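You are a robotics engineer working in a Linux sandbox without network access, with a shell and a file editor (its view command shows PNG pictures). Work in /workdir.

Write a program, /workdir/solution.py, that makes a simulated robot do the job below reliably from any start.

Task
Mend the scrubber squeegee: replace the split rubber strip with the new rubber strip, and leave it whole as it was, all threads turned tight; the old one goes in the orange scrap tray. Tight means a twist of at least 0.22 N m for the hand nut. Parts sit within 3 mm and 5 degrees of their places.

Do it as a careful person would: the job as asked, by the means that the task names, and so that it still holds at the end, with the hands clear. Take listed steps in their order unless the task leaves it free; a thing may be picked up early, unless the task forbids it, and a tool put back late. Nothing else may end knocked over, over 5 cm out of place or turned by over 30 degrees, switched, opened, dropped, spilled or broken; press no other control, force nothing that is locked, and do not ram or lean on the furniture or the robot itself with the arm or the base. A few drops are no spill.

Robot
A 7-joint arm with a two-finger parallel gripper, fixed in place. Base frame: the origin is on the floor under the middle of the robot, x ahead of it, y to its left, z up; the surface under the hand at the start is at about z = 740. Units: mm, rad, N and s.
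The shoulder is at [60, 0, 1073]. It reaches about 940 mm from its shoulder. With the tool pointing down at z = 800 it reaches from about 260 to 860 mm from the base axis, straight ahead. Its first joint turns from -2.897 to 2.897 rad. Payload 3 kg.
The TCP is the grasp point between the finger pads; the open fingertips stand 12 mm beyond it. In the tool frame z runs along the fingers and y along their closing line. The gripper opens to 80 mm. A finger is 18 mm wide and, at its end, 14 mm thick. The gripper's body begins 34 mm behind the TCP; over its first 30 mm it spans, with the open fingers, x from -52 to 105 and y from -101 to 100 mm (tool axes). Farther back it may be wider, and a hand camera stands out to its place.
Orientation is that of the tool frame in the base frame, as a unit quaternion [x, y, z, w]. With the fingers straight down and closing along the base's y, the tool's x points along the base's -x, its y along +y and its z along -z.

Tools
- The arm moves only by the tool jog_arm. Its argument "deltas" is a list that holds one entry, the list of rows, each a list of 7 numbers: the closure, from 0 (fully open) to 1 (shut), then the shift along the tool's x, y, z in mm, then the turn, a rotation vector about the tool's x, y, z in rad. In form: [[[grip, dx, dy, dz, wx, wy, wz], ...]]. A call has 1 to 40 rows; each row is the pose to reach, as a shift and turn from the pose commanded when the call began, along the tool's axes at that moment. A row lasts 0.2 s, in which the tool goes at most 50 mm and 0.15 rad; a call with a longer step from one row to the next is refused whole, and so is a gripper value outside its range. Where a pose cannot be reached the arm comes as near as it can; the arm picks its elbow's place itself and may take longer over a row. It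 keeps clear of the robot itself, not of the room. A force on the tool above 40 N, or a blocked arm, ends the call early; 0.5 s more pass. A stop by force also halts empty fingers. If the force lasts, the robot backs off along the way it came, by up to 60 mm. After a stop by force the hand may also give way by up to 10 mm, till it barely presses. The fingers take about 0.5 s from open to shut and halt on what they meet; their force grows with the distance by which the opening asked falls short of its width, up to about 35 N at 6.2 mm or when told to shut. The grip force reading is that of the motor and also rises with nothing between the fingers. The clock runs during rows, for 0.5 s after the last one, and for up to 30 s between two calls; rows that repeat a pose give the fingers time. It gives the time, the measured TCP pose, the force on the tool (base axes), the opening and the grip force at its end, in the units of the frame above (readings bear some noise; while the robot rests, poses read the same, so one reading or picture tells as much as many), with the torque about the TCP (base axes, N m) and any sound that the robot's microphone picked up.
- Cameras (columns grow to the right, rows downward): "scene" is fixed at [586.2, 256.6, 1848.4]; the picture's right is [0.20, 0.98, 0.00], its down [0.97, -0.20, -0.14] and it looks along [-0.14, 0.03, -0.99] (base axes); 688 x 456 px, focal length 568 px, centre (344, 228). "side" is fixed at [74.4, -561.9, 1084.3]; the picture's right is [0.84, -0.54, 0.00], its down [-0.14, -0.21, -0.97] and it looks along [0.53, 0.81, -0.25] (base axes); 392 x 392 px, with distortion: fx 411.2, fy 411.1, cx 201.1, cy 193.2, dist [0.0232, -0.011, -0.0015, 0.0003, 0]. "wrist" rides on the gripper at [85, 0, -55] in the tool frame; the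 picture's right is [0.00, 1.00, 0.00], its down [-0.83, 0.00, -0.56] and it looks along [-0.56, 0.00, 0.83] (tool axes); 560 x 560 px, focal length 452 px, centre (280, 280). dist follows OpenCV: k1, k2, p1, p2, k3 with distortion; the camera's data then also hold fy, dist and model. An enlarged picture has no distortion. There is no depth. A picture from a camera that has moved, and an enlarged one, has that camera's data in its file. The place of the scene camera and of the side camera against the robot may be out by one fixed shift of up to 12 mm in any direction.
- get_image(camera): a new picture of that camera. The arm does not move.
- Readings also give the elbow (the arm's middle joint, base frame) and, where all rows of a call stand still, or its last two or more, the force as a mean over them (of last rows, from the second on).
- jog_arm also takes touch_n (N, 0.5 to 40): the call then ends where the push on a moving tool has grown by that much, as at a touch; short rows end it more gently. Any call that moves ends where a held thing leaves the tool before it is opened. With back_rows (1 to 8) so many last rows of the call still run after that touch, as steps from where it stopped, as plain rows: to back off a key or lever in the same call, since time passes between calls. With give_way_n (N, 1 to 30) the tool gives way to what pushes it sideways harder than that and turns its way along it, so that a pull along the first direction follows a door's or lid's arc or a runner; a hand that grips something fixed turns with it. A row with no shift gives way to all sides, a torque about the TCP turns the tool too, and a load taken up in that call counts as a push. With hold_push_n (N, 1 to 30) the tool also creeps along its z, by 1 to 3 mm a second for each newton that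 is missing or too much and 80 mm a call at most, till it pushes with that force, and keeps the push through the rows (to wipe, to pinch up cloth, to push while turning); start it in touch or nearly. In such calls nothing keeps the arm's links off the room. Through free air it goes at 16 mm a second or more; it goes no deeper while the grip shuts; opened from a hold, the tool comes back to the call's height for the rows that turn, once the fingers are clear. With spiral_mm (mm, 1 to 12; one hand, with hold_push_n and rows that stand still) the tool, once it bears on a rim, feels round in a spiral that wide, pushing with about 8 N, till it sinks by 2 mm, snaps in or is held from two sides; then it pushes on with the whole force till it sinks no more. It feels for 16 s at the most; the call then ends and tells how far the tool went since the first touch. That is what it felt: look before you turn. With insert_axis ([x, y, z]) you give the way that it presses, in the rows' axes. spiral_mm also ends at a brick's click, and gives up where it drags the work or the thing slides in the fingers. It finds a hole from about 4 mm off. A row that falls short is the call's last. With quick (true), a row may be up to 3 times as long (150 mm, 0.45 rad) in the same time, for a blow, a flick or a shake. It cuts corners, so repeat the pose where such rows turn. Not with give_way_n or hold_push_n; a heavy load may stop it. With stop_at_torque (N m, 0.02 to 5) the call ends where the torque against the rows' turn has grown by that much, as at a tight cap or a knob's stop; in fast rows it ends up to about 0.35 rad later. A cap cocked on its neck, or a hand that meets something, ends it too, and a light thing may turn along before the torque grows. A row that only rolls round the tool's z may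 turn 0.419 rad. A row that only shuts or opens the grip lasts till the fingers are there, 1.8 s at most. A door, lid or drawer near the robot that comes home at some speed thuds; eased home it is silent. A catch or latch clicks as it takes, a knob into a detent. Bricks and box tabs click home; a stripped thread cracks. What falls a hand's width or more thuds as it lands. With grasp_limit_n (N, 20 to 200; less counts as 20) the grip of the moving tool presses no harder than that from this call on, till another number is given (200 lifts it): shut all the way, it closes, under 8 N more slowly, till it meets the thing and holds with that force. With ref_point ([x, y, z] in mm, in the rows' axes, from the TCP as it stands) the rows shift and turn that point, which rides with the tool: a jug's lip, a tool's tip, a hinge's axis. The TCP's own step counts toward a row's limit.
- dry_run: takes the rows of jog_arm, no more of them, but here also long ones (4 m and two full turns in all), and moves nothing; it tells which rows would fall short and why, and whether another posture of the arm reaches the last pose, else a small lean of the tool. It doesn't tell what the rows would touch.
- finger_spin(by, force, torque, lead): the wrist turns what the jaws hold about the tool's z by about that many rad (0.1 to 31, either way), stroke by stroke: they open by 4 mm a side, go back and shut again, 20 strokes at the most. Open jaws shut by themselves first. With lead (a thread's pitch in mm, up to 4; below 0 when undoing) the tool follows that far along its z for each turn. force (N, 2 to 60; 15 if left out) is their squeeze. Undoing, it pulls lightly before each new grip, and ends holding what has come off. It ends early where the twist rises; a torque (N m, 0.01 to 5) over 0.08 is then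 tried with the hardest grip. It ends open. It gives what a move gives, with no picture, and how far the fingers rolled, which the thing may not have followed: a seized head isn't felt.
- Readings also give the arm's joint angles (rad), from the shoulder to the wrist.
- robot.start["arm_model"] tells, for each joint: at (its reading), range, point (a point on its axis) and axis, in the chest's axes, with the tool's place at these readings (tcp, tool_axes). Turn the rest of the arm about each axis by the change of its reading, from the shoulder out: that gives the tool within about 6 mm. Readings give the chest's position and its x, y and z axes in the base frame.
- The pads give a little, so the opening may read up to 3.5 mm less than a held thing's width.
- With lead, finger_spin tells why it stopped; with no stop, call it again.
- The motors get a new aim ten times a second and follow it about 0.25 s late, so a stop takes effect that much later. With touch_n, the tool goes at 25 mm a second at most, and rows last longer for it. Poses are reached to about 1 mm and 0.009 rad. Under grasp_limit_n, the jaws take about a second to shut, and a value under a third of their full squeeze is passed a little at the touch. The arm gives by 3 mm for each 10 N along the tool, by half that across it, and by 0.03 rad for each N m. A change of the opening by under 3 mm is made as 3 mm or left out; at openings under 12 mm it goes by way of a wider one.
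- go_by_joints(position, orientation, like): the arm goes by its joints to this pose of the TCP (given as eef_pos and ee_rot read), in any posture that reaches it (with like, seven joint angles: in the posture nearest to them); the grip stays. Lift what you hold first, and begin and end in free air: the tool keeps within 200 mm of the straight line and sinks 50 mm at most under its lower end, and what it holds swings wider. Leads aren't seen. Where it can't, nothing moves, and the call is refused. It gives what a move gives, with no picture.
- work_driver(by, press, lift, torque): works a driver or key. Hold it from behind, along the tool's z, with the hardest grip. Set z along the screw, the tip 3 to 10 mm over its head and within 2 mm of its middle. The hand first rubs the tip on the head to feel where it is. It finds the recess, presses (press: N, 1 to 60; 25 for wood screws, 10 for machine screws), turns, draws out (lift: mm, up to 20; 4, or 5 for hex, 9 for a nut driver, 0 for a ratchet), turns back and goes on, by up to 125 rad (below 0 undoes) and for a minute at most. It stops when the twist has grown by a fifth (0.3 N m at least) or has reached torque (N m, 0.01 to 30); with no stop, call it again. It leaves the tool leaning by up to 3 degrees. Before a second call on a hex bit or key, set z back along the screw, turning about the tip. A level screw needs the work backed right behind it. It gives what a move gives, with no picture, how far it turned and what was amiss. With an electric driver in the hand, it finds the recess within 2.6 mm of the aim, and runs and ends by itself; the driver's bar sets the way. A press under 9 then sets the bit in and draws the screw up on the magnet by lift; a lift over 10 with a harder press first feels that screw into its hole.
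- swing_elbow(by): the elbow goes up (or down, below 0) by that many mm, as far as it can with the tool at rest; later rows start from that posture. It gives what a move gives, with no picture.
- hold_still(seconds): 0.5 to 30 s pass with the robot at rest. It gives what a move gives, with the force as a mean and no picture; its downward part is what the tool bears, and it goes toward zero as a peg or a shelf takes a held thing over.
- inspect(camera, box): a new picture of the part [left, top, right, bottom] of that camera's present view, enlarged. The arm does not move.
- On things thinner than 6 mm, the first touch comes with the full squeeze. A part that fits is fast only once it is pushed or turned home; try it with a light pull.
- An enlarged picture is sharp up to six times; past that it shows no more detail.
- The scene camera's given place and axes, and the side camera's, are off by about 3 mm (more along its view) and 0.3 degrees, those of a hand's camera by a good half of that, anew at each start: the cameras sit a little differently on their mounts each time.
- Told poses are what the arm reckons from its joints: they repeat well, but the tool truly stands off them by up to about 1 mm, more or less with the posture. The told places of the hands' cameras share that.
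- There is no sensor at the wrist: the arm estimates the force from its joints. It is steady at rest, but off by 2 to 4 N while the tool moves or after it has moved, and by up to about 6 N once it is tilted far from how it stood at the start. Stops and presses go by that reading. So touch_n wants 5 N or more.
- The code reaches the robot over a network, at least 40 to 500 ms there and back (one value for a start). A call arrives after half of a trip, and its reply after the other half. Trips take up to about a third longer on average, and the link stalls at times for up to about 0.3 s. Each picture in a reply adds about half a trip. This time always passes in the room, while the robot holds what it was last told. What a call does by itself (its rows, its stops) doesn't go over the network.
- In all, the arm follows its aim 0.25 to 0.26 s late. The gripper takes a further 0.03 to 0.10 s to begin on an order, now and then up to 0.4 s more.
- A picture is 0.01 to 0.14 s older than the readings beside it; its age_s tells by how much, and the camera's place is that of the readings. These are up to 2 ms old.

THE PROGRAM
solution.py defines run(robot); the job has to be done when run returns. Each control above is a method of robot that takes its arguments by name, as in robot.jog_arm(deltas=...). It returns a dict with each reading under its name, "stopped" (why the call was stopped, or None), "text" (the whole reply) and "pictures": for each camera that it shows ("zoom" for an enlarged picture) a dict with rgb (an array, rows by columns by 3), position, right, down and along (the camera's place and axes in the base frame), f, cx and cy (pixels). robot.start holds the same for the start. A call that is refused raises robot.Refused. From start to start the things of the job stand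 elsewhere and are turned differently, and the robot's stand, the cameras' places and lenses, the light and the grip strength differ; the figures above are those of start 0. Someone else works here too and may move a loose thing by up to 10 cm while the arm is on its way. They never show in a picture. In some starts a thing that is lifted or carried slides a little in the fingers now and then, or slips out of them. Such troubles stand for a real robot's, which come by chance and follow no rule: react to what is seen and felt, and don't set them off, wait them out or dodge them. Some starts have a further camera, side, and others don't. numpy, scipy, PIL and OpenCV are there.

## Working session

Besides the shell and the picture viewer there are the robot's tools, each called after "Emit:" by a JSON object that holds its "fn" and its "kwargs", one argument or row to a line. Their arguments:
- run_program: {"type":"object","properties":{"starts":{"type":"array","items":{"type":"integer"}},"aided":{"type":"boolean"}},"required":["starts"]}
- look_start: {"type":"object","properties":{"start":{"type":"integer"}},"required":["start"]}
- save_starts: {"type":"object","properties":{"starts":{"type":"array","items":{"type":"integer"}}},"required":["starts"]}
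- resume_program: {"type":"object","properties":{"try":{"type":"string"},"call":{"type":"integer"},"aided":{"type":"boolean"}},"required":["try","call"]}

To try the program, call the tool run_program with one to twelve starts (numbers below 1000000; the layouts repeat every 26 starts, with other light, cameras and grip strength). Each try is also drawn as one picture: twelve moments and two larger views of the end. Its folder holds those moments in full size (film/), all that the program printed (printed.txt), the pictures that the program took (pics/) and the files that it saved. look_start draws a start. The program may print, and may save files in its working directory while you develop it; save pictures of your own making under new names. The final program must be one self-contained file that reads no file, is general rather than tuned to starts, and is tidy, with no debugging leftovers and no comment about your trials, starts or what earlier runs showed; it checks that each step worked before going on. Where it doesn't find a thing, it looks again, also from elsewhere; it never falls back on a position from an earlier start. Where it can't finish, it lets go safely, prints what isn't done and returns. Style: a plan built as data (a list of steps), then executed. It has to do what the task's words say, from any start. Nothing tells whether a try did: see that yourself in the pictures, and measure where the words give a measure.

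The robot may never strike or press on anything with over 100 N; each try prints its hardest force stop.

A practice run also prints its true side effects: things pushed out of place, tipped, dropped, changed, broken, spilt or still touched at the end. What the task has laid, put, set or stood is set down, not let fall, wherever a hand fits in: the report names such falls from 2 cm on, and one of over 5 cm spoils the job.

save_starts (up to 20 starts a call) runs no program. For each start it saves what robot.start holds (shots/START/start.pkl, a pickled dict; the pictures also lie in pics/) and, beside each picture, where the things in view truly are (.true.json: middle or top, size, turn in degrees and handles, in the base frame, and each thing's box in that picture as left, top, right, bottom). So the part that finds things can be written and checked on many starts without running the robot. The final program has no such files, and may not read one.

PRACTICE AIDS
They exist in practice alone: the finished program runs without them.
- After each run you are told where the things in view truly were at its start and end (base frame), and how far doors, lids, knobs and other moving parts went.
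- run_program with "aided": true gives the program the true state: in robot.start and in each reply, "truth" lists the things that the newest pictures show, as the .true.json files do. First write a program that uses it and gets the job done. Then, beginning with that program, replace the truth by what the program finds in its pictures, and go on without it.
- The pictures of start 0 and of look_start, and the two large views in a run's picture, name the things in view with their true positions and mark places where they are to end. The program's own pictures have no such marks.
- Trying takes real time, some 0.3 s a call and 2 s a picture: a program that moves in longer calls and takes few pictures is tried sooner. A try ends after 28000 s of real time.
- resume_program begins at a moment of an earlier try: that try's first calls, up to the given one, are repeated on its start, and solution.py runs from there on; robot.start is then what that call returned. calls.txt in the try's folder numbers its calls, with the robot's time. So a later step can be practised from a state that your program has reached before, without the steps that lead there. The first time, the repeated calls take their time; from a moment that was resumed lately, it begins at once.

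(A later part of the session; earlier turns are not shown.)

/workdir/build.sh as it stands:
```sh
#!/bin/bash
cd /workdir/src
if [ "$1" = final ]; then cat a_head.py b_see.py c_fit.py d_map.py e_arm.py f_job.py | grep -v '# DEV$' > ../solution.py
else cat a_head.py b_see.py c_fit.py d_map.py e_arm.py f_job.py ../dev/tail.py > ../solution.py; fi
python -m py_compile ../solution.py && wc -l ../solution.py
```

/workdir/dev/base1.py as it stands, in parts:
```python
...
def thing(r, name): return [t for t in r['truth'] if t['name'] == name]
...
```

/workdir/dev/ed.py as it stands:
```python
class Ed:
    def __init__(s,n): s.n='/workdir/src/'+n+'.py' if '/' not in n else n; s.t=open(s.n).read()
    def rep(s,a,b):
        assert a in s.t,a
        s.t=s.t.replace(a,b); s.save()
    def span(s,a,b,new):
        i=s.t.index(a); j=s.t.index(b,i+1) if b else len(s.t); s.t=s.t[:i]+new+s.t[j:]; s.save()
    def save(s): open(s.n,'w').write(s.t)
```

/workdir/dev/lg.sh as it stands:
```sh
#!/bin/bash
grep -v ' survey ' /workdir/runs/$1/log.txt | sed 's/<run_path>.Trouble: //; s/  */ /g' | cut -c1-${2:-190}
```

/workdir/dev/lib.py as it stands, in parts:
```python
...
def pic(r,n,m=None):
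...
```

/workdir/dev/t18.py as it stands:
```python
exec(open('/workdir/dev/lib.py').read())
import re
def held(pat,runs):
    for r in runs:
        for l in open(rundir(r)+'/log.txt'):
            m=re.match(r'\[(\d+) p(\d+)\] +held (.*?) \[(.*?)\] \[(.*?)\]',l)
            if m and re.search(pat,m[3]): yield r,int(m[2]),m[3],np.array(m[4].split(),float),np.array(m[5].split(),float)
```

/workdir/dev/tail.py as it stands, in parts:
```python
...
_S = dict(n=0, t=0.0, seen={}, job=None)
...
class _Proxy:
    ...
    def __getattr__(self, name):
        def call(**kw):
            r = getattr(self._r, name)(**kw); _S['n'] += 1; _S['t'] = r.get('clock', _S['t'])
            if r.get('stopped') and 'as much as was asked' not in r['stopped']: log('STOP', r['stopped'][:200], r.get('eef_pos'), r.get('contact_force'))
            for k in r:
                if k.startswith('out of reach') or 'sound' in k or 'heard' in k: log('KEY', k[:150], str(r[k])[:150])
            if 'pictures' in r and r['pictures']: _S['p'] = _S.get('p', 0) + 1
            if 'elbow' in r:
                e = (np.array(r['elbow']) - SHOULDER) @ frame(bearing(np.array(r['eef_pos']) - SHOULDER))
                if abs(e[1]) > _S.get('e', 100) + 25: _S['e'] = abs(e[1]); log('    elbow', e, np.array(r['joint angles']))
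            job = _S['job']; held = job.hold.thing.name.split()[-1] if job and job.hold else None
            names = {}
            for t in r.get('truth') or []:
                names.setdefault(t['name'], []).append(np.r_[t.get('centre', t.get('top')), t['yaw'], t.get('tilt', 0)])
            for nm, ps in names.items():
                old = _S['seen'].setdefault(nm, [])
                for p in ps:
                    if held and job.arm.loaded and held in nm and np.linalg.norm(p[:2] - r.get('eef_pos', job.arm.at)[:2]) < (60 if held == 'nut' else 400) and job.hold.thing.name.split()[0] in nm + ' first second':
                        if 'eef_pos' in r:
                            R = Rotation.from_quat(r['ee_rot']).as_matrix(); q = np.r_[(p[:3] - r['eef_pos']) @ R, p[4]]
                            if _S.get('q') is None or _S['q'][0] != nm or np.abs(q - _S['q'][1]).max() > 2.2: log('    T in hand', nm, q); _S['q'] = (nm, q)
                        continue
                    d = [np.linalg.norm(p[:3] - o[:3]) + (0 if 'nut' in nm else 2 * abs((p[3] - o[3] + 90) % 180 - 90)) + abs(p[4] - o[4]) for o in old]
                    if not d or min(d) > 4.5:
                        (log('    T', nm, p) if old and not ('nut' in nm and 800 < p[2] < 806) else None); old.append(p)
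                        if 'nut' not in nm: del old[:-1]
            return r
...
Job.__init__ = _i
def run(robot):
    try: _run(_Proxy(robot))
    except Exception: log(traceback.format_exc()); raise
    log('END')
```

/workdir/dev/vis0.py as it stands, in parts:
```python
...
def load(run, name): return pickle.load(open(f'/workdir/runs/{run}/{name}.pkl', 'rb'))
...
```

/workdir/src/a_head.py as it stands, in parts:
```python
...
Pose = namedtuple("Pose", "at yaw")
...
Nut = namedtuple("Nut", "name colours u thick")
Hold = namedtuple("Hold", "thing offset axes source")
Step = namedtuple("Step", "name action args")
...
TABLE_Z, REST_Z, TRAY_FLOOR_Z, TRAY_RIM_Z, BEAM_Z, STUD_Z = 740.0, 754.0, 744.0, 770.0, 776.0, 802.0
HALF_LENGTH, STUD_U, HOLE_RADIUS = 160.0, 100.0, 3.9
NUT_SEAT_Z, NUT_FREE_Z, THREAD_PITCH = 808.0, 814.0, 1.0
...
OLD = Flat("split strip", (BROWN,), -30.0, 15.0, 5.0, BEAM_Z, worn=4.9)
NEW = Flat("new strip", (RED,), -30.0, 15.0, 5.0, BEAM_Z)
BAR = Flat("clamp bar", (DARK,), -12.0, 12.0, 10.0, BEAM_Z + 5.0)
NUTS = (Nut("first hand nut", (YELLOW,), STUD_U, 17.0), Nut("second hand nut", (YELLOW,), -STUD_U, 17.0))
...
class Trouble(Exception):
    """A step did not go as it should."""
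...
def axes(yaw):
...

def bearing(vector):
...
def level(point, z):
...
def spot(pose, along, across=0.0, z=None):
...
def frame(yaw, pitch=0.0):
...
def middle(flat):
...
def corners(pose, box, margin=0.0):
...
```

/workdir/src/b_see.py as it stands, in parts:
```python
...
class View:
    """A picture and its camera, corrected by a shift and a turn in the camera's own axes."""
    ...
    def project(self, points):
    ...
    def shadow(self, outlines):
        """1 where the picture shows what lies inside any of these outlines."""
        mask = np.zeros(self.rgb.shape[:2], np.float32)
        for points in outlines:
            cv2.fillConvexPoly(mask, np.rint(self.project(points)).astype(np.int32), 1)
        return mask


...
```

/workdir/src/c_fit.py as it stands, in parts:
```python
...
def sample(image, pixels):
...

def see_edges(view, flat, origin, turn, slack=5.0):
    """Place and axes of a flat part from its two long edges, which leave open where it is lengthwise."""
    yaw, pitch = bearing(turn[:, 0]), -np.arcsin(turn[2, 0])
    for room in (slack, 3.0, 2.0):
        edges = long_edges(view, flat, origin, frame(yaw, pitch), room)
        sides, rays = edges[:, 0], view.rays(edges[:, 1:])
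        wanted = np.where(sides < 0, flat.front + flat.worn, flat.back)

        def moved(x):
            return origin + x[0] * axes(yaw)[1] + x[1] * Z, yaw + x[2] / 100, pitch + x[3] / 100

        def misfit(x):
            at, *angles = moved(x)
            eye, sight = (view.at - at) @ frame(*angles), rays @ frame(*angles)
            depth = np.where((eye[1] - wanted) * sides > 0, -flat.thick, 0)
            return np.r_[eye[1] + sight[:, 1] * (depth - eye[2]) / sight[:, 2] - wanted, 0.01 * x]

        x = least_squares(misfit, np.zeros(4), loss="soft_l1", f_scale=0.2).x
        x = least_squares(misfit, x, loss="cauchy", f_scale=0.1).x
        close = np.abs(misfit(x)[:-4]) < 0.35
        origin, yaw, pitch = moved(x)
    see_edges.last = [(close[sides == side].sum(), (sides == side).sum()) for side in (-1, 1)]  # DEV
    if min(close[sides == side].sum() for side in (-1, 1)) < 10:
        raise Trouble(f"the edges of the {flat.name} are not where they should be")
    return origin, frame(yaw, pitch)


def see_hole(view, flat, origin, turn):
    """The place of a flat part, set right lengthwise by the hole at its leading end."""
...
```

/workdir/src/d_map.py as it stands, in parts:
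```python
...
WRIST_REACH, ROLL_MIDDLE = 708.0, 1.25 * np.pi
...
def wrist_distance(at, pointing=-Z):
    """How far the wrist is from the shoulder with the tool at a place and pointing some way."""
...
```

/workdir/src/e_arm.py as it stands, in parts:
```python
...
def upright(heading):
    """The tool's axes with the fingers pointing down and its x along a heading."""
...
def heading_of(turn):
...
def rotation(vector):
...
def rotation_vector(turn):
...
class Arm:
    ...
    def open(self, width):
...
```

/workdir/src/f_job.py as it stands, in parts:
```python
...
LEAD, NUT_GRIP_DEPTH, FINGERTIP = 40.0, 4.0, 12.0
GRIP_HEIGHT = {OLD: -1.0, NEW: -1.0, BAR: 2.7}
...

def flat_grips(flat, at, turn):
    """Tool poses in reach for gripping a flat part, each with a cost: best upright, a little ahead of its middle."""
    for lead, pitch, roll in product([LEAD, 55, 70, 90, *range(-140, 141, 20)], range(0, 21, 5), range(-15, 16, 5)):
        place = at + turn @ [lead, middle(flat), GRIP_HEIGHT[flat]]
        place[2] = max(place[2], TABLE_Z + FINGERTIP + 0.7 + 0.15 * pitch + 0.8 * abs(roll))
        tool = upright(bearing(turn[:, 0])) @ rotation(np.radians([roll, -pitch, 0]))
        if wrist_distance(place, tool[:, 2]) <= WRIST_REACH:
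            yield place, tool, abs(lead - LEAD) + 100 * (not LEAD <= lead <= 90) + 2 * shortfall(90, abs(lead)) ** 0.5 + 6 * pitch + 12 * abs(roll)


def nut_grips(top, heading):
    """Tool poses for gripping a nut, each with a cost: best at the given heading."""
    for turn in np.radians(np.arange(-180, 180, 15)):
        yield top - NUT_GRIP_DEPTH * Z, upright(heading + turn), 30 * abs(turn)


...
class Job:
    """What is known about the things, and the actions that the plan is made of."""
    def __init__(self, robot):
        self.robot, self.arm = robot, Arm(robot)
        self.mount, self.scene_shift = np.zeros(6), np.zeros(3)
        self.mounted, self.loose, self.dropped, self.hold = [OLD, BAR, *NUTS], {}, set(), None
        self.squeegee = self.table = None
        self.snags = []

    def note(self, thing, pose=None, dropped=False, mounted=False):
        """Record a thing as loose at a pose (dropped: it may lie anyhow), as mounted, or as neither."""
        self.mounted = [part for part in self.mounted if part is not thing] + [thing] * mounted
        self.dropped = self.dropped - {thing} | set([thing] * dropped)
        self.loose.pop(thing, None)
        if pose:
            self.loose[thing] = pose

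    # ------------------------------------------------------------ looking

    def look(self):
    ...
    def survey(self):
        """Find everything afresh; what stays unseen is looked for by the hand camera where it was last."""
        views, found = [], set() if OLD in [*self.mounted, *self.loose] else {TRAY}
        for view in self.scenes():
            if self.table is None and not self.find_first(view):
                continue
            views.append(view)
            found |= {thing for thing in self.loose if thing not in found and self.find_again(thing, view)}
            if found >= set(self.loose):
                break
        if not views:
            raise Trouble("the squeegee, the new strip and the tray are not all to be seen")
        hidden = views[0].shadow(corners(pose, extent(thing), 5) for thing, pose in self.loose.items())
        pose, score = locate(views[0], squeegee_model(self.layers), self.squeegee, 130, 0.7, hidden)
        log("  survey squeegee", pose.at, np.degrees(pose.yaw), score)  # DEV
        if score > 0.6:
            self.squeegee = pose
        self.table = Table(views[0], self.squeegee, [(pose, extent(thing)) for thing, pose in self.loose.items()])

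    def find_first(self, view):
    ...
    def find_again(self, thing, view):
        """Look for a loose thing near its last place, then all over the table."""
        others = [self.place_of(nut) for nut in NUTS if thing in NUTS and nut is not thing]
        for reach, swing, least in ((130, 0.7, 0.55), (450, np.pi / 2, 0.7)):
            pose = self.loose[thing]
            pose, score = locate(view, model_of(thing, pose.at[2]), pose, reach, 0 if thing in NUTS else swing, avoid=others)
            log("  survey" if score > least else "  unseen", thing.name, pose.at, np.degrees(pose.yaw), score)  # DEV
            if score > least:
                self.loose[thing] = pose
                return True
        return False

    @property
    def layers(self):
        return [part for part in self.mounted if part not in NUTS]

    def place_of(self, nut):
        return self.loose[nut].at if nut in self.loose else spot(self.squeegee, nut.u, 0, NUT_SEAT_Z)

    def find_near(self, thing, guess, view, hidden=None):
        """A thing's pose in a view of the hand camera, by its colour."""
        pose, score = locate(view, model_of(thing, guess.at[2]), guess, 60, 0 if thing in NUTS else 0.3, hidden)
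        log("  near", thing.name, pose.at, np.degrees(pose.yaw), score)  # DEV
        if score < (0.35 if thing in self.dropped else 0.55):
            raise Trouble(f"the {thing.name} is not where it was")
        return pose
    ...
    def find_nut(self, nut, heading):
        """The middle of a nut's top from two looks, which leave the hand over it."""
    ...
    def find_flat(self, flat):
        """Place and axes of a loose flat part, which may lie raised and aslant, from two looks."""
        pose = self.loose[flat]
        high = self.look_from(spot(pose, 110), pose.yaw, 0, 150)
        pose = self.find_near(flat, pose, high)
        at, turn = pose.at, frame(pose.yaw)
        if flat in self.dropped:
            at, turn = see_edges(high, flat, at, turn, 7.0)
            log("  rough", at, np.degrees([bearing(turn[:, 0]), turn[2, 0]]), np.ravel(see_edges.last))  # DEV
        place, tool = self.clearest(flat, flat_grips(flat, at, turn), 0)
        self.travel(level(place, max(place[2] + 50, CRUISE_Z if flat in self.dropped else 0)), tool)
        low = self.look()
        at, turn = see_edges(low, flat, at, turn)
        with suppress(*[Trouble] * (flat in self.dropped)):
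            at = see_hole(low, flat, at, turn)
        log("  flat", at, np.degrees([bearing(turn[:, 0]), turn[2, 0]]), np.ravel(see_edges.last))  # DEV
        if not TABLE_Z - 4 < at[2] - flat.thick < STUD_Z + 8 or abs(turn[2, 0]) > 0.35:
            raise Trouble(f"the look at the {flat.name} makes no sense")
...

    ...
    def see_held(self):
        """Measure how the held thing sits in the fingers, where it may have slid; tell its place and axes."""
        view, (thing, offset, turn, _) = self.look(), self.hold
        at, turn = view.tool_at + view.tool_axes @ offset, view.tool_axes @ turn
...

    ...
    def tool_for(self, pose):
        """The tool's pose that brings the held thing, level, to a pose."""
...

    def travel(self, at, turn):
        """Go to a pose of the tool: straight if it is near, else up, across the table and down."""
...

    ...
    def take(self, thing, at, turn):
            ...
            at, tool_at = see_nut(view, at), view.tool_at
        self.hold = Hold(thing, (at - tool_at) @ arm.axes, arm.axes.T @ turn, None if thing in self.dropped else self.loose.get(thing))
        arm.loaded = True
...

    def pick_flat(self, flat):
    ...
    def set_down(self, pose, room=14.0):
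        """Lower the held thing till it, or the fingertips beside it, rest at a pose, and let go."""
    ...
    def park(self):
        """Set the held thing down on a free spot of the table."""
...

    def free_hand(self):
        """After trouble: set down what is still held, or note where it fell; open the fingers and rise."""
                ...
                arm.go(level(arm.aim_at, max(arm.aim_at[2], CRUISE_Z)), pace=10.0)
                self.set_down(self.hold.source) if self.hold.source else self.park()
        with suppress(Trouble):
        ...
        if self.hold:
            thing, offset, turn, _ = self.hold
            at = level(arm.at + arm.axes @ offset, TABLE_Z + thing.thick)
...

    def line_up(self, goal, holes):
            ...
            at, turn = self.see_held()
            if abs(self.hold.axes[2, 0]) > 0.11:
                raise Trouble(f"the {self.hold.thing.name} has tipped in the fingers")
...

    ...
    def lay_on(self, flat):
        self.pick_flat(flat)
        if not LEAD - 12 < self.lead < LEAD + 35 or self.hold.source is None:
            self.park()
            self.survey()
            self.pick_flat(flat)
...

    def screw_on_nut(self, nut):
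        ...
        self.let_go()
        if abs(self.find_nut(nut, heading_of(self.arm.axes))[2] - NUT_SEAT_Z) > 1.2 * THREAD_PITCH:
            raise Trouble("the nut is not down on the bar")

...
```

```bash
cd /workdir/src && PYTHONPATH=../dev python - <<'E'
from ed import Ed
e=Ed('a_head')
e.rep('"thing offset axes source"','"thing offset axes"')
e=Ed('b_see')
e.rep('cv2.fillConvexPoly(mask, np.rint(self.project(points)).astype(np.int32), 1)','''ahead = points + np.maximum(5 - (points - self.at) @ self.axes[:, 2:], 0) * self.axes[:, 2]
            cv2.fillConvexPoly(mask, cv2.convexHull(np.rint(self.project(ahead)).astype(np.int32)), 1)''')
e=Ed('c_fit')
e.span('    found = []\n    for side, edge','def see_edges(','''
    def profiles(across):
        pixels = view.project(origin + stations * turn[:, 0] + np.outer(across, turn[:, 1]))
        pixels = pixels[(sample(free, pixels) > 0.99).all((1, 2))]
        if not len(pixels):
            raise Trouble(f"the {flat.name} is out of sight")
        return pixels.mean(1), np.linalg.norm(gaussian_filter1d(sample(soft, pixels).mean(1), 1.5, axis=1, order=1), axis=-1)

    found, grain = [], np.median(profiles(np.arange(-4.0, 4.0, 0.1))[1])
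    for side, edge in ((-1, flat.front + flat.worn), (1, flat.back)):
        for line, slope in zip(*profiles(edge + side * np.arange(-slack, slack, 0.1))):
            inner, least = slope[1:-1], max(0.01, 4 * grain, 0.35 * slope.max())
            peaks = np.flatnonzero((inner >= slope[:-2]) & (inner > slope[2:]) & (inner > least))
            if len(peaks):
                found.append((side, *line[peaks[0] + 1]))
    return np.array(found).reshape(-1, 3)


''')
e=Ed('f_job')
e.span('def flat_grips(','def nut_grips(','''def handy(lead, lean):
    """Whether a flat part can be laid on the studs with a grip this far ahead of its middle and leaning so much."""
    return LEAD - 12 < lead < LEAD + 35 and lean < 0.11


def flat_grips(flat, at, turn):
    """Tool poses in reach for gripping a flat part, each with a cost: best upright, a little ahead of its middle."""
    for lead, pitch, roll in product([LEAD, 55, 70, 90, *range(-140, 141, 20)], range(0, 21, 5), range(-10, 11, 5)):
        place = at + turn @ [lead, middle(flat), GRIP_HEIGHT[flat]]
        place[2] = max(place[2], TABLE_Z + FINGERTIP + 0.7 + 0.15 * pitch + 0.8 * abs(roll))
        tool = upright(bearing(turn[:, 0])) @ rotation(np.radians([roll, -pitch, 0]))
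        if wrist_distance(place, tool[:, 2]) <= WRIST_REACH:
            cost = abs(lead - LEAD) + 6 * max(abs(lead) - 90, 0) + 6 * pitch + 12 * abs(roll)
            yield place, tool, cost + (0 if handy(lead, np.radians(pitch + 2 * abs(roll))) else 100)


''')
e.rep('''        self.snags = []
''','''        self.homes, self.snags = {}, []
''')
e.rep('''        if pose:
            self.loose[thing] = pose
''','''        if pose:
            self.loose[thing] = pose
        if pose and not dropped:
            self.homes[thing] = pose
''')
e.rep('''reach, 0 if thing in NUTS else swing, avoid=others)''','''reach, 0 if thing in NUTS else swing, self.lookalike(thing, view), others)''')
e.rep('''    @property
    def layers(self):''','''    def lookalike(self, thing, view):
        """Where a view shows the squeegee's dark front, if that could be taken for the thing."""
        front = [corners(Pose(level(self.squeegee.at, z), self.squeegee.yaw), (HALF_LENGTH, v, -15.0), 2) for z, v in ((TABLE_Z, -32.0), (BEAM_Z, -15.0))]
        return view.shadow([np.vstack(front)] if thing is BAR else [])

    @property
    def layers(self):''')
e.rep('pose = self.find_near(flat, pose, high)','pose = self.find_near(flat, pose, high, self.lookalike(flat, high))')
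e.rep('(thing, offset, turn, _) = self.look()','(thing, offset, turn) = self.look()')
e.rep('thing, offset, turn, _ = self.hold','thing, offset, turn = self.hold')
e.rep(', None if thing in self.dropped else self.loose.get(thing))',')')
e.rep('''    def free_hand(self):''','''    def put_back(self):
        """Set the held thing down where it last lay well, or else on a free spot."""
        home = self.homes.pop(self.hold.thing, None)
        if home:
            at, turn = self.tool_for(home)
            if wrist_distance(at, turn[:, 2]) < WRIST_REACH + 2:
                return self.set_down(home)
        return self.park()

    def free_hand(self):''')
e.rep('self.set_down(self.hold.source) if self.hold.source else self.park()','self.put_back()')
e.rep('''        self.pick_flat(flat)
        if not LEAD - 12 < self.lead < LEAD + 35 or self.hold.source is None:
            self.park()
''','''        self.pick_flat(flat)
        if not handy(self.lead, self.lean):
            self.park()
''')
e.rep('''    def travel(self, at, turn):''','''    @property
    def lean(self):
        """How far the tool leans when the held thing is level."""
        return np.linalg.norm(self.hold.axes[:2, 2])

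    def travel(self, at, turn):''')
e.rep('if abs(self.hold.axes[2, 0]) > 0.11:','if not handy(LEAD, self.lean):')
e=Ed('/workdir/dev/tail.py')
e.rep('''            r = getattr(self._r, name)(**kw);''','''            job = _S['job']; inject = False
            if INJECT and name == 'jog_arm' and job and job.hold and job.arm.loaded and 'touch_n' not in kw and _S.get('drops', 0) < 5:
                rows = kw['deltas'][0]; thing = job.hold.thing
                if _S.get('lift') is not thing: _S['lift'] = thing; _S['left'] = _S['rng'].integers(1, 24) if _S['rng'].random() < INJECT else 10 ** 6
                if _S['left'] <= len(rows):
                    rows = rows[:_S['left']]; w = job.arm.width; inject = True; _S['drops'] = _S.get('drops', 0) + 1
                    kw = dict(deltas=[rows[:-1] + [[1 - (w + 14) / 80] + rows[-1][1:]] * 4 + [[1] + rows[-1][1:]] * 4])
                _S['left'] -= len(rows)
            if job and not job.hold: _S['lift'] = None
            r = getattr(self._r, name)(**kw);''')
e.rep('''            if r.get('stopped') and 'as much''','''            if inject: r['stopped'] = 'INJECT'
            if r.get('stopped') and 'as much''')
e.rep('''def run(robot):
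''','''INJECT = 0.0
def run(robot):
    _S['rng'] = np.random.default_rng(int(abs(robot.start['pictures']['scene']['position'][0]) * 1000) + SEED)
''')
e.rep('INJECT = 0.0','INJECT, SEED = 0.0, 0')
E
cd .. && ./build.sh && cat > dev/t17.py <<'E'
exec(open('/workdir/dev/t18.py').read())
V=pic((20,3),45); at=np.array([6.67,797.64,745.]); turn=frame(np.radians(-122.1))
a,t=see_edges(V,NEW,at,turn,7); print(a,np.degrees(t[2,0]),see_edges.last)
for s in range(26):
    st=pickle.load(open(f'/workdir/shots/{s}/start.pkl','rb'))
    class R: start=st
    j=Job(R); j.find_first(View(st['pictures']['scene'])); p=j.loose[NEW]
    g=min(flat_grips(NEW,p.at,frame(p.yaw)),key=lambda g:g[2])
    if g[2]>0: print(s,(g[0]-p.at)@frame(p.yaw),np.degrees(rotation_vector(upright(p.yaw).T@g[1])),g[2])
runs=[(17,s) for s in (0,1,3,4,5,6,7,8)]; out={}
for r,n,name,off,rv in held('strip|bar',runs):
    if (r,n)==((17,5),73): off,rv=np.array([-39.16,-0.12,2.76]),np.array([0,-0.08,0.18])
    V=pic(r,n); flat={f.name:f for f in (OLD,NEW,BAR)}[name]
    at=V.tool_at+V.tool_axes@off; turn=V.tool_axes@rotation(np.radians(rv))@upright(0).T
    for dz,dp in ((0,0),(-5,0),(4,0.08)):
      try:
        a,t=see_edges(V,flat,at+dz*Z,turn@frame(0,dp),6); a=see_hole(V,flat,a,t)
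        d=np.r_[(a+100*t[:,0]-at-100*turn[:,0])@turn,np.degrees(rotation_vector(turn.T@t))[1:]]
      except Trouble as e: print(r,n,name,dz,e); continue
      if np.abs(d).max()>0.7: print(r,n,name,dz,d,np.ravel(see_edges.last))
E
python dev/t17.py
```

```text
1326 ../solution.py
[  7.35 797.21 758.28] 0.34751264836814616 [(np.int64(80), np.int64(81)), (np.int64(80), np.int64(80))]
22 [90.  -7.5 -1. ] [-0. -5. -0.] 180.0
24 [90.   -7.5   3.95] [-10. -15.   0.] 360.0
25 [70.  -7.5 -1. ] [-0. -5.  0.] 60.0
```

Emit:
{"fn": "run_program", "kwargs": {
  "starts": [3,6,22,24,25],
  "aided": true
}}

```text
start 3: the program ran to its end; ended at 831 s after 538 calls; force stops 0; side effects: none; picture: runs/021_start3/film.png
truly, at the start (base frame, mm): scrubber squeegee middle [219.0, 702.0, 771.0], turned -34.0 degrees; new rubber strip middle [3.0, 806.0, 756.0], turned -123.0 degrees; clamp bar middle [212.0, 690.0, 786.0], turned -34.0 degrees; hand nut middle [128.0, 746.0, 799.0], turned -34.0 degrees; hand nut middle [295.0, 635.0, 799.0], turned -34.0 degrees; split rubber strip middle [207.0, 684.0, 778.0], turned -34.0 degrees; orange scrap tray top [456.0, 509.0, 744.0], turned -38.0 degrees; scrap tray middle [456.0, 509.0, 755.0], turned -38.0 degrees
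truly, at the end (base frame, mm): scrubber squeegee middle [213.0, 701.0, 771.0], turned -37.0 degrees; new rubber strip middle [200.0, 685.0, 778.0], turned -38.0 degrees; clamp bar middle [204.0, 691.0, 786.0], turned -37.0 degrees; hand nut middle [125.0, 751.0, 799.0], turned -73.0 degrees; hand nut middle [284.0, 630.0, 799.0], turned -79.0 degrees; split rubber strip middle [457.0, 509.0, 746.0], turned -129.0 degrees; orange scrap tray top [456.0, 509.0, 744.0], turned -38.0 degrees
The squeegee is mended.

start 6: the program ran to its end; ended at 758 s after 506 calls; force stops 0; side effects: none; picture: runs/021_start6/film.png
truly, at the start (base frame, mm): scrubber squeegee middle [246.0, 571.0, 771.0], turned -50.0 degrees; new rubber strip middle [35.0, 799.0, 756.0], turned -140.0 degrees; clamp bar middle [235.0, 562.0, 786.0], turned -50.0 degrees; hand nut middle [171.0, 638.0, 799.0], turned -50.0 degrees; hand nut middle [300.0, 485.0, 799.0], turned -50.0 degrees; split rubber strip middle [230.0, 557.0, 778.0], turned -50.0 degrees; orange scrap tray top [561.0, 382.0, 744.0], turned -45.0 degrees; scrap tray middle [561.0, 382.0, 755.0], turned -45.0 degrees; squeegee leaflet middle [408.0, 740.0, 873.0], turned -34.0 degrees
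truly, at the end (base frame, mm): scrubber squeegee middle [242.0, 566.0, 771.0], turned -52.0 degrees; new rubber strip middle [225.0, 554.0, 778.0], turned -52.0 degrees; clamp bar middle [230.0, 558.0, 786.0], turned -52.0 degrees; hand nut middle [169.0, 636.0, 799.0], turned -71.0 degrees; hand nut middle [292.0, 479.0, 799.0], turned -74.0 degrees; split rubber strip middle [561.0, 382.0, 746.0], turned -135.0 degrees; orange scrap tray top [562.0, 382.0, 744.0], turned -45.0 degrees; scrap tray middle [562.0, 382.0, 755.0], turned -45.0 degrees
The squeegee is mended.

start 22: the program ran to its end; ended at 891 s after 589 calls; force stops 0; side effects: none; picture: runs/021_start22/film.png
truly, at the start (base frame, mm): scrubber squeegee middle [751.0, -217.0, 771.0], turned -128.0 degrees; new rubber strip middle [929.0, 37.0, 756.0], turned 142.0 degrees; clamp bar middle [740.0, -209.0, 786.0], turned -128.0 degrees; hand nut middle [801.0, -129.0, 799.0], turned -128.0 degrees; hand nut middle [679.0, -288.0, 799.0], turned -128.0 degrees; split rubber strip middle [734.0, -204.0, 778.0], turned -128.0 degrees; orange scrap tray top [445.0, -352.0, 744.0], turned -149.0 degrees
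truly, at the end (base frame, mm): scrubber squeegee middle [753.0, -213.0, 771.0], turned -129.0 degrees; new rubber strip middle [737.0, -199.0, 778.0], turned -129.0 degrees; clamp bar middle [743.0, -204.0, 786.0], turned -129.0 degrees; hand nut middle [806.0, -126.0, 799.0], turned -161.0 degrees; hand nut middle [679.0, -281.0, 799.0], turned 58.0 degrees; split rubber strip middle [447.0, -351.0, 746.0], turned 120.0 degrees; orange scrap tray top [445.0, -352.0, 744.0], turned -149.0 degrees
The squeegee is mended.

start 24: the program ran to its end; ended at 877 s after 597 calls; force stops 0; side effects: none; picture: runs/021_start24/film.png
truly, at the start (base frame, mm): scrubber squeegee middle [698.0, -166.0, 771.0], turned -145.0 degrees; new rubber strip middle [943.0, 24.0, 756.0], turned 125.0 degrees; clamp bar middle [690.0, -155.0, 786.0], turned -145.0 degrees; hand nut middle [771.0, -97.0, 799.0], turned -145.0 degrees; hand nut middle [608.0, -212.0, 799.0], turned -145.0 degrees; split rubber strip middle [685.0, -149.0, 778.0], turned -145.0 degrees; orange scrap tray top [415.0, -392.0, 744.0], turned -129.0 degrees; scrap tray middle [415.0, -392.0, 755.0], turned -129.0 degrees
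truly, at the end (base frame, mm): scrubber squeegee middle [697.0, -166.0, 771.0], turned -146.0 degrees; new rubber strip middle [686.0, -148.0, 778.0], turned -146.0 degrees; clamp bar middle [690.0, -154.0, 786.0], turned -146.0 degrees; hand nut middle [772.0, -99.0, 799.0], turned 21.0 degrees; hand nut middle [606.0, -210.0, 799.0], turned -150.0 degrees; split rubber strip middle [417.0, -392.0, 746.0], turned 141.0 degrees; orange scrap tray top [415.0, -392.0, 744.0], turned -129.0 degrees; scrap tray middle [415.0, -392.0, 755.0], turned -129.0 degrees
screw the first hand nut on tight: the nut is not down on the bar
The squeegee is mended.

start 25: the program ran to its end; ended at 897 s after 549 calls; force stops 0; side effects: none; picture: runs/021_start25/film.png
truly, at the start (base frame, mm): scrubber squeegee middle [210.0, 487.0, 771.0], turned -52.0 degrees; new rubber strip middle [-12.0, 819.0, 756.0], turned -144.0 degrees; clamp bar middle [199.0, 479.0, 786.0], turned -52.0 degrees; hand nut middle [137.0, 557.0, 799.0], turned -52.0 degrees; hand nut middle [261.0, 400.0, 799.0], turned -52.0 degrees; split rubber strip middle [193.0, 474.0, 778.0], turned -52.0 degrees; orange scrap tray top [496.0, 343.0, 744.0], turned -48.0 degrees
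truly, at the end (base frame, mm): scrubber squeegee middle [213.0, 482.0, 771.0], turned -53.0 degrees; new rubber strip middle [195.0, 470.0, 778.0], turned -53.0 degrees; clamp bar middle [201.0, 475.0, 786.0], turned -53.0 degrees; hand nut middle [142.0, 554.0, 799.0], turned 110.0 degrees; hand nut middle [261.0, 394.0, 799.0], turned -90.0 degrees; split rubber strip middle [497.0, 342.0, 746.0], turned -138.0 degrees; orange scrap tray top [496.0, 343.0, 744.0], turned -48.0 degrees
The squeegee is mended.
```

```bash
cd /workdir; dev/lg.sh 021_start24 1200 | sed -n '/screw the first/,/screw the second/p' | grep -v 'held\|miss\|near\|grip cost' ; for s in 3 6 22 25; do dev/lg.sh 021_start$s 3000 | grep -B1 ' tight [0-9-]' | grep -v '^--' | awk '{if (NF>6) {printf "n=%d ...", NF; for(i=NF-9;i<=NF;i++) printf " %s",$i; print ""} else print}'; done
```

```text
[298 p69] STEP screw the first hand nut on tight
[307 p72] nut [ 465.52 -210.66 757. ] [ 465.56 -210.74 756.66]
[315 p73] T in hand hand nut [0.76 0.25 3.9 0. ]
[329 p80] nut short 0.00 [ 609.19 -213.23 813.64]
[353 p82] nut top [ 609.41 -214.04 808.79] [ 609.5 -213.4 804.8]
-0.08/0.0 -0.09/0.0 -0.08/0.0 -0.17/0.0 0.07/0.0 -0.08/0.0 -0.01/0.0 -0.05/0.0 0.13/0.0 -0.03/0.0 -0.04/0.0 -0.07/0.0 0.04/0.0 -0.13/0.0 -0.06/0.0 -0.24/0.0 -0.06/0.0 -0.06/0.0 -0.17/0.0 -0.04/0.0 -0.03/0.0 -0.06/0.0 -0.06/0.0 -0.04/0.0 -0.13/0.0 0.02/0.0 0.05/0.0 -0.02/0.0 -0.09/0.0 0.02/0.0 0.00/0.0 0.04/0.0 -0.01/0.0 0.18/0.0 0.09/0.0 0.01/0.0 -0.05/0.0 0.04/0.0 -0.06/0.0 0.00/0.0 -0.15/0.0 -0.14/0.0 -0.02/0.0 0.02/0.0 -0.01/0.0 -0.16/0.0 -0.12/0.0 -0.15/0.0 -0.12/0.0 -0.06/0.0 -0.17/0.0 -0.07/0.0 -0.14/0.0 -0.02/0.0 -0.01/0.0 0.00/0.0 -0.06/0.0 -0.14/0.0 0.05/0.0 -0.03/0.0 0.00/0.0 -0.07/0.0 0.06/0.0 0.00/0.0 -0.09/0.0 -0.02/0.0 0.16/0.1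 0.04/0.1 0.11/0.1 0.11/0.1 0.53/0.1 0.68/0.1 [431 p82] 
 tight -0.04 0.40
[437 p84] nut [ 609.16 -212.97 808. ] [ 609.14 -212.6 806.72]
[437 p84] TROUBLE the nut is not down on the bar < carry_out screw_on_nut match [1. 7.41]
[446 p87] nut [ 608.71 -213.3 808. ] [ 608.5 -213.06 806.86]
0.49/0.0 0.27/0.0 0.21/0.0 [454 p87] 
 tight 0.00 0.32
[460 p89] nut [ 608.03 -211.96 808. ] [ 608.06 -211.86 807.67]
[460 p89] STEP screw the second hand nut on tight
0.54/0.0 0.57/0.0 [393 p74] 
 tight 0.01 0.34
0.15/0.0 0.31/0.0 0.72/0.0 [528 p88] 
 tight -0.01 0.38
0.52/0.0 0.44/0.0 [360 p76] 
 tight 0.05 0.30
0.70/0.0 [496 p91] 
 tight 0.05 0.44
n=70 ... 0.21/0.0 0.21/0.0 0.40/0.0 0.26/0.0 0.39/0.0 0.39/0.0 0.27/0.0 0.55/0.0 [423 p79]
 tight 0.09 0.31
0.40/0.0 0.62/0.0 0.69/0.0 [579 p102] 
 tight 0.09 0.39
0.52/0.0 0.65/0.0 [404 p78] 
 tight 0.12 0.30
0.58/0.0 [539 p92] 
 tight 0.06 0.32
```

```bash
cd /workdir/src && PYTHONPATH=../dev python - <<'E'
from ed import Ed
e=Ed('f_job')
e.rep('if abs(self.find_nut(nut, heading_of(self.arm.axes))[2] - NUT_SEAT_Z) > 1.2 * THREAD_PITCH:','if self.find_nut(nut, heading_of(self.arm.axes))[2] > NUT_SEAT_Z + 1.5 * THREAD_PITCH:')
e=Ed('/workdir/dev/tail.py')
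e.rep('INJECT, SEED = 0.0, 0','INJECT, SEED = 0.5, 0')
E
cd .. && ./build.sh
```

```text
1326 ../solution.py
```

Emit:
{"fn": "run_program", "kwargs": {
  "starts": [2,10,11,12,13,14],
  "aided": true
}}

```text
start 2: the program ran to its end; ended at 288 s after 154 calls; force stops 0; side effects: none; picture: runs/022_start2/film.png
truly, at the start (base frame, mm): scrubber squeegee middle [568.0, 281.0, 771.0], turned -105.0 degrees; new rubber strip middle [588.0, 509.0, 756.0], turned 164.0 degrees; clamp bar middle [555.0, 285.0, 786.0], turned -105.0 degrees; hand nut middle [580.0, 381.0, 799.0], turned -105.0 degrees; hand nut middle [529.0, 188.0, 799.0], turned -105.0 degrees; split rubber strip middle [547.0, 286.0, 778.0], turned -105.0 degrees; orange scrap tray top [470.0, -54.0, 744.0], turned -106.0 degrees
truly, at the end (base frame, mm): scrubber squeegee middle [567.0, 281.0, 771.0], turned -105.0 degrees; new rubber strip middle [588.0, 509.0, 756.0], turned 164.0 degrees; clamp bar middle [554.0, 284.0, 786.0], turned -105.0 degrees; hand nut middle [580.0, 381.0, 799.0], turned -105.0 degrees; hand nut middle [503.0, 171.0, 796.0], turned -122.0 degrees; split rubber strip middle [546.0, 286.0, 778.0], turned -105.0 degrees; orange scrap tray top [470.0, -54.0, 744.0], turned -106.0 degrees; squeegee leaflet middle [779.0, 195.0, 873.0], turned -90.0 degrees; scrap tray middle [470.0, -54.0, 755.0], turned -106.0 degrees; strip rest middle [588.0, 509.0, 747.0], turned 164.0 degrees
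take off the first hand nut: the part slipped out of the fingers
take off the first hand nut: the nut is not where it should be
take off the first hand nut: the nut is not where it should be
take off the first hand nut: the nut is not where it should be
take off the first hand nut: the nut is not where it should be
take off the first hand nut: the nut is not where it should be
take off the first hand nut: the nut is not where it should be
take off the first hand nut: the nut is not where it should be
Not done: take off the first hand nut; take off the second hand nut; take off the clamp bar; put the split strip in the scrap tray; lay the new strip on the studs; lay the clamp bar on the studs; screw the first hand nut on tight; screw the second hand nut on tight; stand clear

start 10: the program ran to its end; ended at 739 s after 416 calls; force stops 0; side effects: none; picture: runs/022_start10/film.png
truly, at the start (base frame, mm): scrubber squeegee middle [213.0, 650.0, 771.0], turned -52.0 degrees; new rubber strip middle [20.0, 781.0, 756.0], turned -147.0 degrees; clamp bar middle [202.0, 641.0, 786.0], turned -52.0 degrees; hand nut middle [141.0, 720.0, 799.0], turned -52.0 degrees; hand nut middle [264.0, 563.0, 799.0], turned -52.0 degrees; split rubber strip middle [196.0, 637.0, 778.0], turned -52.0 degrees; orange scrap tray top [507.0, 291.0, 744.0], turned -37.0 degrees
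truly, at the end (base frame, mm): scrubber squeegee middle [211.0, 648.0, 771.0], turned -52.0 degrees; new rubber strip middle [193.0, 635.0, 778.0], turned -52.0 degrees; clamp bar middle [199.0, 639.0, 786.0], turned -52.0 degrees; hand nut middle [77.0, 669.0, 748.0], turned 152.0 degrees; hand nut middle [192.0, 438.0, 748.0], turned 160.0 degrees; split rubber strip middle [506.0, 293.0, 746.0], turned -128.0 degrees; orange scrap tray top [507.0, 291.0, 744.0], turned -37.0 degrees; squeegee leaflet middle [458.0, 707.0, 873.0], turned -37.0 degrees; scrap tray middle [507.0, 291.0, 755.0], turned -37.0 degrees; strip rest middle [24.0, 779.0, 747.0], turned -148.0 degrees
lay the new strip on the studs: the part slipped out of the fingers
lay the clamp bar on the studs: the edges of the clamp bar are not where they should be
lay the clamp bar on the studs: the part slipped out of the fingers
screw the first hand nut on tight: the part slipped out of the fingers
screw the first hand nut on tight: the nut is not where it should be
screw the first hand nut on tight: the fingers shut to 0.0 mm, which is not the part's width
screw the first hand nut on tight: the nut is not where it should be
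screw the first hand nut on tight: the nut is not where it should be
screw the first hand nut on tight: the nut is not where it should be
screw the first hand nut on tight: the nut is not where it should be
screw the first hand nut on tight: the nut is not where it should be
Not done: screw the first hand nut on tight; screw the second hand nut on tight; stand clear

start 11: the program ran to its end; ended at 275 s after 163 calls; force stops 0; side effects: none; picture: runs/022_start11/film.png
truly, at the start (base frame, mm): scrubber squeegee middle [461.0, 211.0, 771.0], turned -107.0 degrees; new rubber strip middle [537.0, 512.0, 756.0], turned 163.0 degrees; clamp bar middle [448.0, 215.0, 786.0], turned -107.0 degrees; hand nut middle [477.0, 311.0, 799.0], turned -107.0 degrees; hand nut middle [419.0, 119.0, 799.0], turned -107.0 degrees; split rubber strip middle [441.0, 217.0, 778.0], turned -107.0 degrees; orange scrap tray top [487.0, -124.0, 744.0], turned -79.0 degrees; strip rest middle [537.0, 512.0, 747.0], turned 163.0 degrees
truly, at the end (base frame, mm): scrubber squeegee middle [461.0, 212.0, 771.0], turned -107.0 degrees; new rubber strip middle [537.0, 512.0, 756.0], turned 163.0 degrees; clamp bar middle [448.0, 216.0, 786.0], turned -107.0 degrees; hand nut middle [477.0, 312.0, 799.0], turned -107.0 degrees; hand nut middle [488.0, 53.0, 748.0], turned 154.0 degrees; split rubber strip middle [441.0, 218.0, 778.0], turned -107.0 degrees; orange scrap tray top [487.0, -124.0, 744.0], turned -79.0 degrees; scrap tray middle [487.0, -124.0, 755.0], turned -79.0 degrees; squeegee leaflet middle [723.0, 201.0, 873.0], turned -94.0 degrees
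take off the first hand nut: the part slipped out of the fingers
take off the first hand nut: the nut is not where it should be
take off the first hand nut: the nut is not where it should be
take off the first hand nut: the nut is not where it should be
take off the first hand nut: the nut is not where it should be
take off the first hand nut: the nut is not where it should be
take off the first hand nut: the nut is not where it should be
take off the first hand nut: the nut is not where it should be
Not done: take off the first hand nut; take off the second hand nut; take off the clamp bar; put the split strip in the scrap tray; lay the new strip on the studs; lay the clamp bar on the studs; screw the first hand nut on tight; screw the second hand nut on tight; stand clear

start 12: the program ran to its end; ended at 252 s after 149 calls; force stops 0; side effects: none; picture: runs/022_start12/film.png
truly, at the start (base frame, mm): scrubber squeegee middle [492.0, 263.0, 771.0], turned -82.0 degrees; new rubber strip middle [435.0, 568.0, 756.0], turned -172.0 degrees; clamp bar middle [478.0, 261.0, 786.0], turned -82.0 degrees; hand nut middle [464.0, 360.0, 799.0], turned -82.0 degrees; hand nut middle [492.0, 162.0, 799.0], turned -82.0 degrees; split rubber strip middle [471.0, 260.0, 778.0], turned -82.0 degrees; orange scrap tray top [513.0, -10.0, 744.0], turned -92.0 degrees; strip rest middle [435.0, 568.0, 747.0], turned -172.0 degrees
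truly, at the end (base frame, mm): scrubber squeegee middle [492.0, 262.0, 771.0], turned -82.0 degrees; new rubber strip middle [435.0, 568.0, 756.0], turned -172.0 degrees; clamp bar middle [478.0, 260.0, 786.0], turned -82.0 degrees; hand nut middle [465.0, 359.0, 799.0], turned -82.0 degrees; hand nut middle [415.0, 152.0, 748.0], turned -152.0 degrees; split rubber strip middle [471.0, 259.0, 778.0], turned -82.0 degrees; orange scrap tray top [513.0, -10.0, 744.0], turned -92.0 degrees; scrap tray middle [513.0, -10.0, 755.0], turned -92.0 degrees; squeegee leaflet middle [750.0, 397.0, 873.0], turned -89.0 degrees
take off the first hand nut: the part slipped out of the fingers
take off the first hand nut: the nut is not where it should be
take off the first hand nut: the nut is not where it should be
take off the first hand nut: the nut is not where it should be
take off the first hand nut: the nut is not where it should be
take off the first hand nut: the nut is not where it should be
take off the first hand nut: the nut is not where it should be
take off the first hand nut: the nut is not where it should be
Not done: take off the first hand nut; take off the second hand nut; take off the clamp bar; put the split strip in the scrap tray; lay the new strip on the studs; lay the clamp bar on the studs; screw the first hand nut on tight; screw the second hand nut on tight; stand clear

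start 13: the program ran to its end; ended at 254 s after 157 calls; force stops 0; side effects: none; picture: runs/022_start13/film.png
truly, at the start (base frame, mm): scrubber squeegee middle [342.0, 543.0, 771.0], turned -41.0 degrees; new rubber strip middle [100.0, 737.0, 756.0], turned -131.0 degrees; clamp bar middle [333.0, 532.0, 786.0], turned -41.0 degrees; hand nut middle [258.0, 598.0, 799.0], turned -41.0 degrees; hand nut middle [408.0, 467.0, 799.0], turned -41.0 degrees; split rubber strip middle [328.0, 527.0, 778.0], turned -41.0 degrees; orange scrap tray top [548.0, 334.0, 744.0], turned -36.0 degrees
truly, at the end (base frame, mm): scrubber squeegee middle [343.0, 544.0, 771.0], turned -41.0 degrees; new rubber strip middle [100.0, 737.0, 756.0], turned -131.0 degrees; clamp bar middle [334.0, 534.0, 786.0], turned -41.0 degrees; hand nut middle [258.0, 599.0, 799.0], turned -41.0 degrees; hand nut middle [321.0, 371.0, 748.0], turned -134.0 degrees; split rubber strip middle [329.0, 528.0, 778.0], turned -41.0 degrees; orange scrap tray top [548.0, 334.0, 744.0], turned -36.0 degrees; scrap tray middle [548.0, 334.0, 755.0], turned -36.0 degrees; squeegee leaflet middle [461.0, 712.0, 873.0], turned -45.0 degrees
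take off the first hand nut: the part slipped out of the fingers
take off the first hand nut: the nut is not where it should be
take off the first hand nut: the nut is not where it should be
take off the first hand nut: the nut is not where it should be
take off the first hand nut: the nut is not where it should be
take off the first hand nut: the nut is not where it should be
take off the first hand nut: the nut is not where it should be
take off the first hand nut: the nut is not where it should be
Not done: take off the first hand nut; take off the second hand nut; take off the clamp bar; put the split strip in the scrap tray; lay the new strip on the studs; lay the clamp bar on the studs; screw the first hand nut on tight; screw the second hand nut on tight; stand clear

start 14: the program ran to its end; ended at 400 s after 218 calls; force stops 0; side effects: none; picture: runs/022_start14/film.png
truly, at the start (base frame, mm): scrubber squeegee middle [343.0, 558.0, 771.0], turned -29.0 degrees; new rubber strip middle [64.0, 694.0, 756.0], turned -119.0 degrees; clamp bar middle [336.0, 546.0, 786.0], turned -29.0 degrees; hand nut middle [248.0, 593.0, 799.0], turned -29.0 degrees; hand nut middle [424.0, 498.0, 799.0], turned -29.0 degrees; split rubber strip middle [332.0, 539.0, 778.0], turned -29.0 degrees; orange scrap tray top [577.0, 341.0, 744.0], turned -39.0 degrees
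truly, at the end (base frame, mm): scrubber squeegee middle [343.0, 557.0, 771.0], turned -28.0 degrees; new rubber strip middle [64.0, 694.0, 756.0], turned -119.0 degrees; clamp bar middle [336.0, 545.0, 786.0], turned -28.0 degrees; hand nut middle [215.0, 695.0, 748.0], turned 59.0 degrees; hand nut middle [346.0, 335.0, 748.0], turned -140.0 degrees; split rubber strip middle [332.0, 538.0, 778.0], turned -28.0 degrees; orange scrap tray top [577.0, 341.0, 744.0], turned -39.0 degrees; squeegee leaflet middle [516.0, 714.0, 873.0], turned -42.0 degrees; strip rest middle [64.0, 694.0, 747.0], turned -119.0 degrees
take off the second hand nut: the part slipped out of the fingers
take off the second hand nut: the nut is not where it should be
take off the second hand nut: the nut is not where it should be
take off the second hand nut: the nut is not where it should be
take off the second hand nut: the nut is not where it should be
take off the second hand nut: the nut is not where it should be
take off the second hand nut: the nut is not where it should be
take off the second hand nut: the nut is not where it should be
Not done: take off the second hand nut; take off the clamp bar; put the split strip in the scrap tray; lay the new strip on the studs; lay the clamp bar on the studs; screw the first hand nut on tight; screw the second hand nut on tight; stand clear
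```

```bash
cd /workdir; for s in 2 11 12 13 14; do echo "== $s"; dev/lg.sh 022_start$s 150 | grep -A9 'STOP INJECT' | grep -v 'slipped\|in hand' | head -9; done; echo == 10; dev/lg.sh 022_start10 150 | sed -n '/screw the first/,$p' | grep -A22 'STOP INJECT' | grep -v 'slipped\|in hand'
```

```text
== 2
[75 p18] STOP INJECT [504.7 162.2 839.8] [1.2 0.9 2.6]
[76 p18] T hand nut [ 503. 171. 796. -122. 45.]
[86 p21] near first hand nut [545.78 93.75 776. ] 0.00 0.50
[86 p21] near first hand nut [509.78 165.75 776. ] 0.00 0.72
[86 p21] dropped nut [506.17 156.86 854.37]
[88 p22] near first hand nut [516.17 87.86 854.37] 0.00 0.50
[88 p22] TROUBLE the nut is not where it should be < carry_out take_off_nut find_nut see_nut match [0.16 1.85]
[97 p25] near first hand nut [545.78 93.75 776. ] 0.00 0.50
== 11
[74 p18] STOP INJECT [492.7 49.1 839.8] [ 1.3 0.3 -2.7]
[75 p18] T hand nut [488. 53. 748. 154. 0.]
[85 p21] near first hand nut [501.92 -16.91 776. ] 0.00 0.50
[85 p21] near first hand nut [482.92 57.09 776. ] 0.00 0.87
[85 p21] dropped nut [481.49 42.86 833.17]
[87 p22] near first hand nut [482.49 52.86 833.17] 0.00 0.61
[89 p23] TROUBLE the nut is not where it should be < carry_out take_off_nut find_nut see_nut match [0.15 1.68]
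[98 p26] near first hand nut [502.92 -16.91 776. ] 0.00 0.50
== 12
[72 p18] STOP INJECT [408.7 150.5 840.2] [ 1.8 -0.7 -1.6]
[72 p18] KEY heard thud
[73 p18] T hand nut [ 415. 152. 748. -152. 0.]
[83 p21] near first hand nut [452.74 80.44 776. ] 0.00 0.50
[83 p21] near first hand nut [408.74 152.44 776. ] 0.00 0.87
[83 p21] dropped nut [405.07 144.49 863.2 ]
[85 p22] near first hand nut [419.07 75.49 863.2 ] 0.00 0.50
[85 p22] TROUBLE the nut is not where it should be < carry_out take_off_nut find_nut see_nut match [0.13 1.79]
== 13
[75 p18] STOP INJECT [315.5 365.7 840.1] [-0.4 -0.4 -1. ]
[75 p18] KEY heard thud
[76 p18] T hand nut [ 321. 371. 748. -134. 0.]
[86 p21] near first hand nut [384.88 375.14 776. ] 0.00 0.50
[86 p21] near first hand nut [315.88 371.14 776. ] 0.00 0.87
[86 p21] dropped nut [574.25 392.92 224.07]
[89 p22] near first hand nut [625.25 342.92 757. ] 0.00 0.62
[89 p22] TROUBLE the nut is not where it should be < carry_out take_off_nut find_nut see_nut match [0.3 1.6]
== 14
[132 p26] STOP INJECT [211.3 700.7 840. ] [-1.8 -0.6 1.3]
[132 p26] KEY heard thud
[133 p26] T hand nut [215. 695. 748. 59. 0.]
[144 p29] near second hand nut [283.13 692.4 776. ] 0.00 0.50
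[144 p29] near second hand nut [209.13 690.4 776. ] 0.00 0.88
[144 p29] dropped nut [230.73 689.03 813.35]
[146 p30] near second hand nut [275.73 647.03 813.35] 0.00 0.50
[146 p30] TROUBLE the nut is not where it should be < carry_out take_off_nut find_nut see_nut match [0.21 2.08]
== 10
[329 p75] STOP INJECT [193.5 438.3 839.7] [-1.7 -0.7 0. ]
[329 p75] KEY heard thud
[340 p78] near first hand nut [255.8 439.26 776. ] 0.00 0.50
[340 p78] near first hand nut [186.8 431.26 776. ] 0.00 0.89
[340 p78] dropped nut [205.78 430.45 814.36]
[342 p79] near first hand nut [191.78 431.45 814.36] 0.00 0.67
[342 p79] TROUBLE the nut is not where it should be < carry_out screw_on_nut grip_nut find_nut see_nut match [0.68 3.49]
[351 p82] near first hand nut [260.8 435.26 776. ] 0.00 0.50
[351 p82] near first hand nut [186.8 431.26 776. ] 0.00 0.89
[351 p82] dropped nut [201.44 426.9 829.06]
[353 p83] near first hand nut [191.44 428.9 829.06] 0.00 0.67
[355 p84] nut [186.46 423.62 829.06] [185.86 421.36 839.68]
[355 p84] grip cost 0.00
[359 p84] TROUBLE the fingers shut to 0.0 mm, which is not the part's width < carry_out screw_on_nut grip_nut shut match [0.42 3.99]
[370 p87] near first hand nut [219.58 465.42 776. ] 0.00 0.50
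[370 p87] near first hand nut [185.58 429.42 776. ] 0.00 0.90
[370 p87] dropped nut [284.3 527.98 534.41]
[372 p88] near first hand nut [330.3 492.98 757. ] 0.00 0.50
[372 p88] TROUBLE the nut is not where it should be < carry_out screw_on_nut grip_nut find_nut see_nut match [0.09 1.49]
[381 p91] near first hand nut [219.58 465.42 776. ] 0.00 0.50
[381 p91] near first hand nut [185.58 430.42 776. ] 0.00 0.90
```

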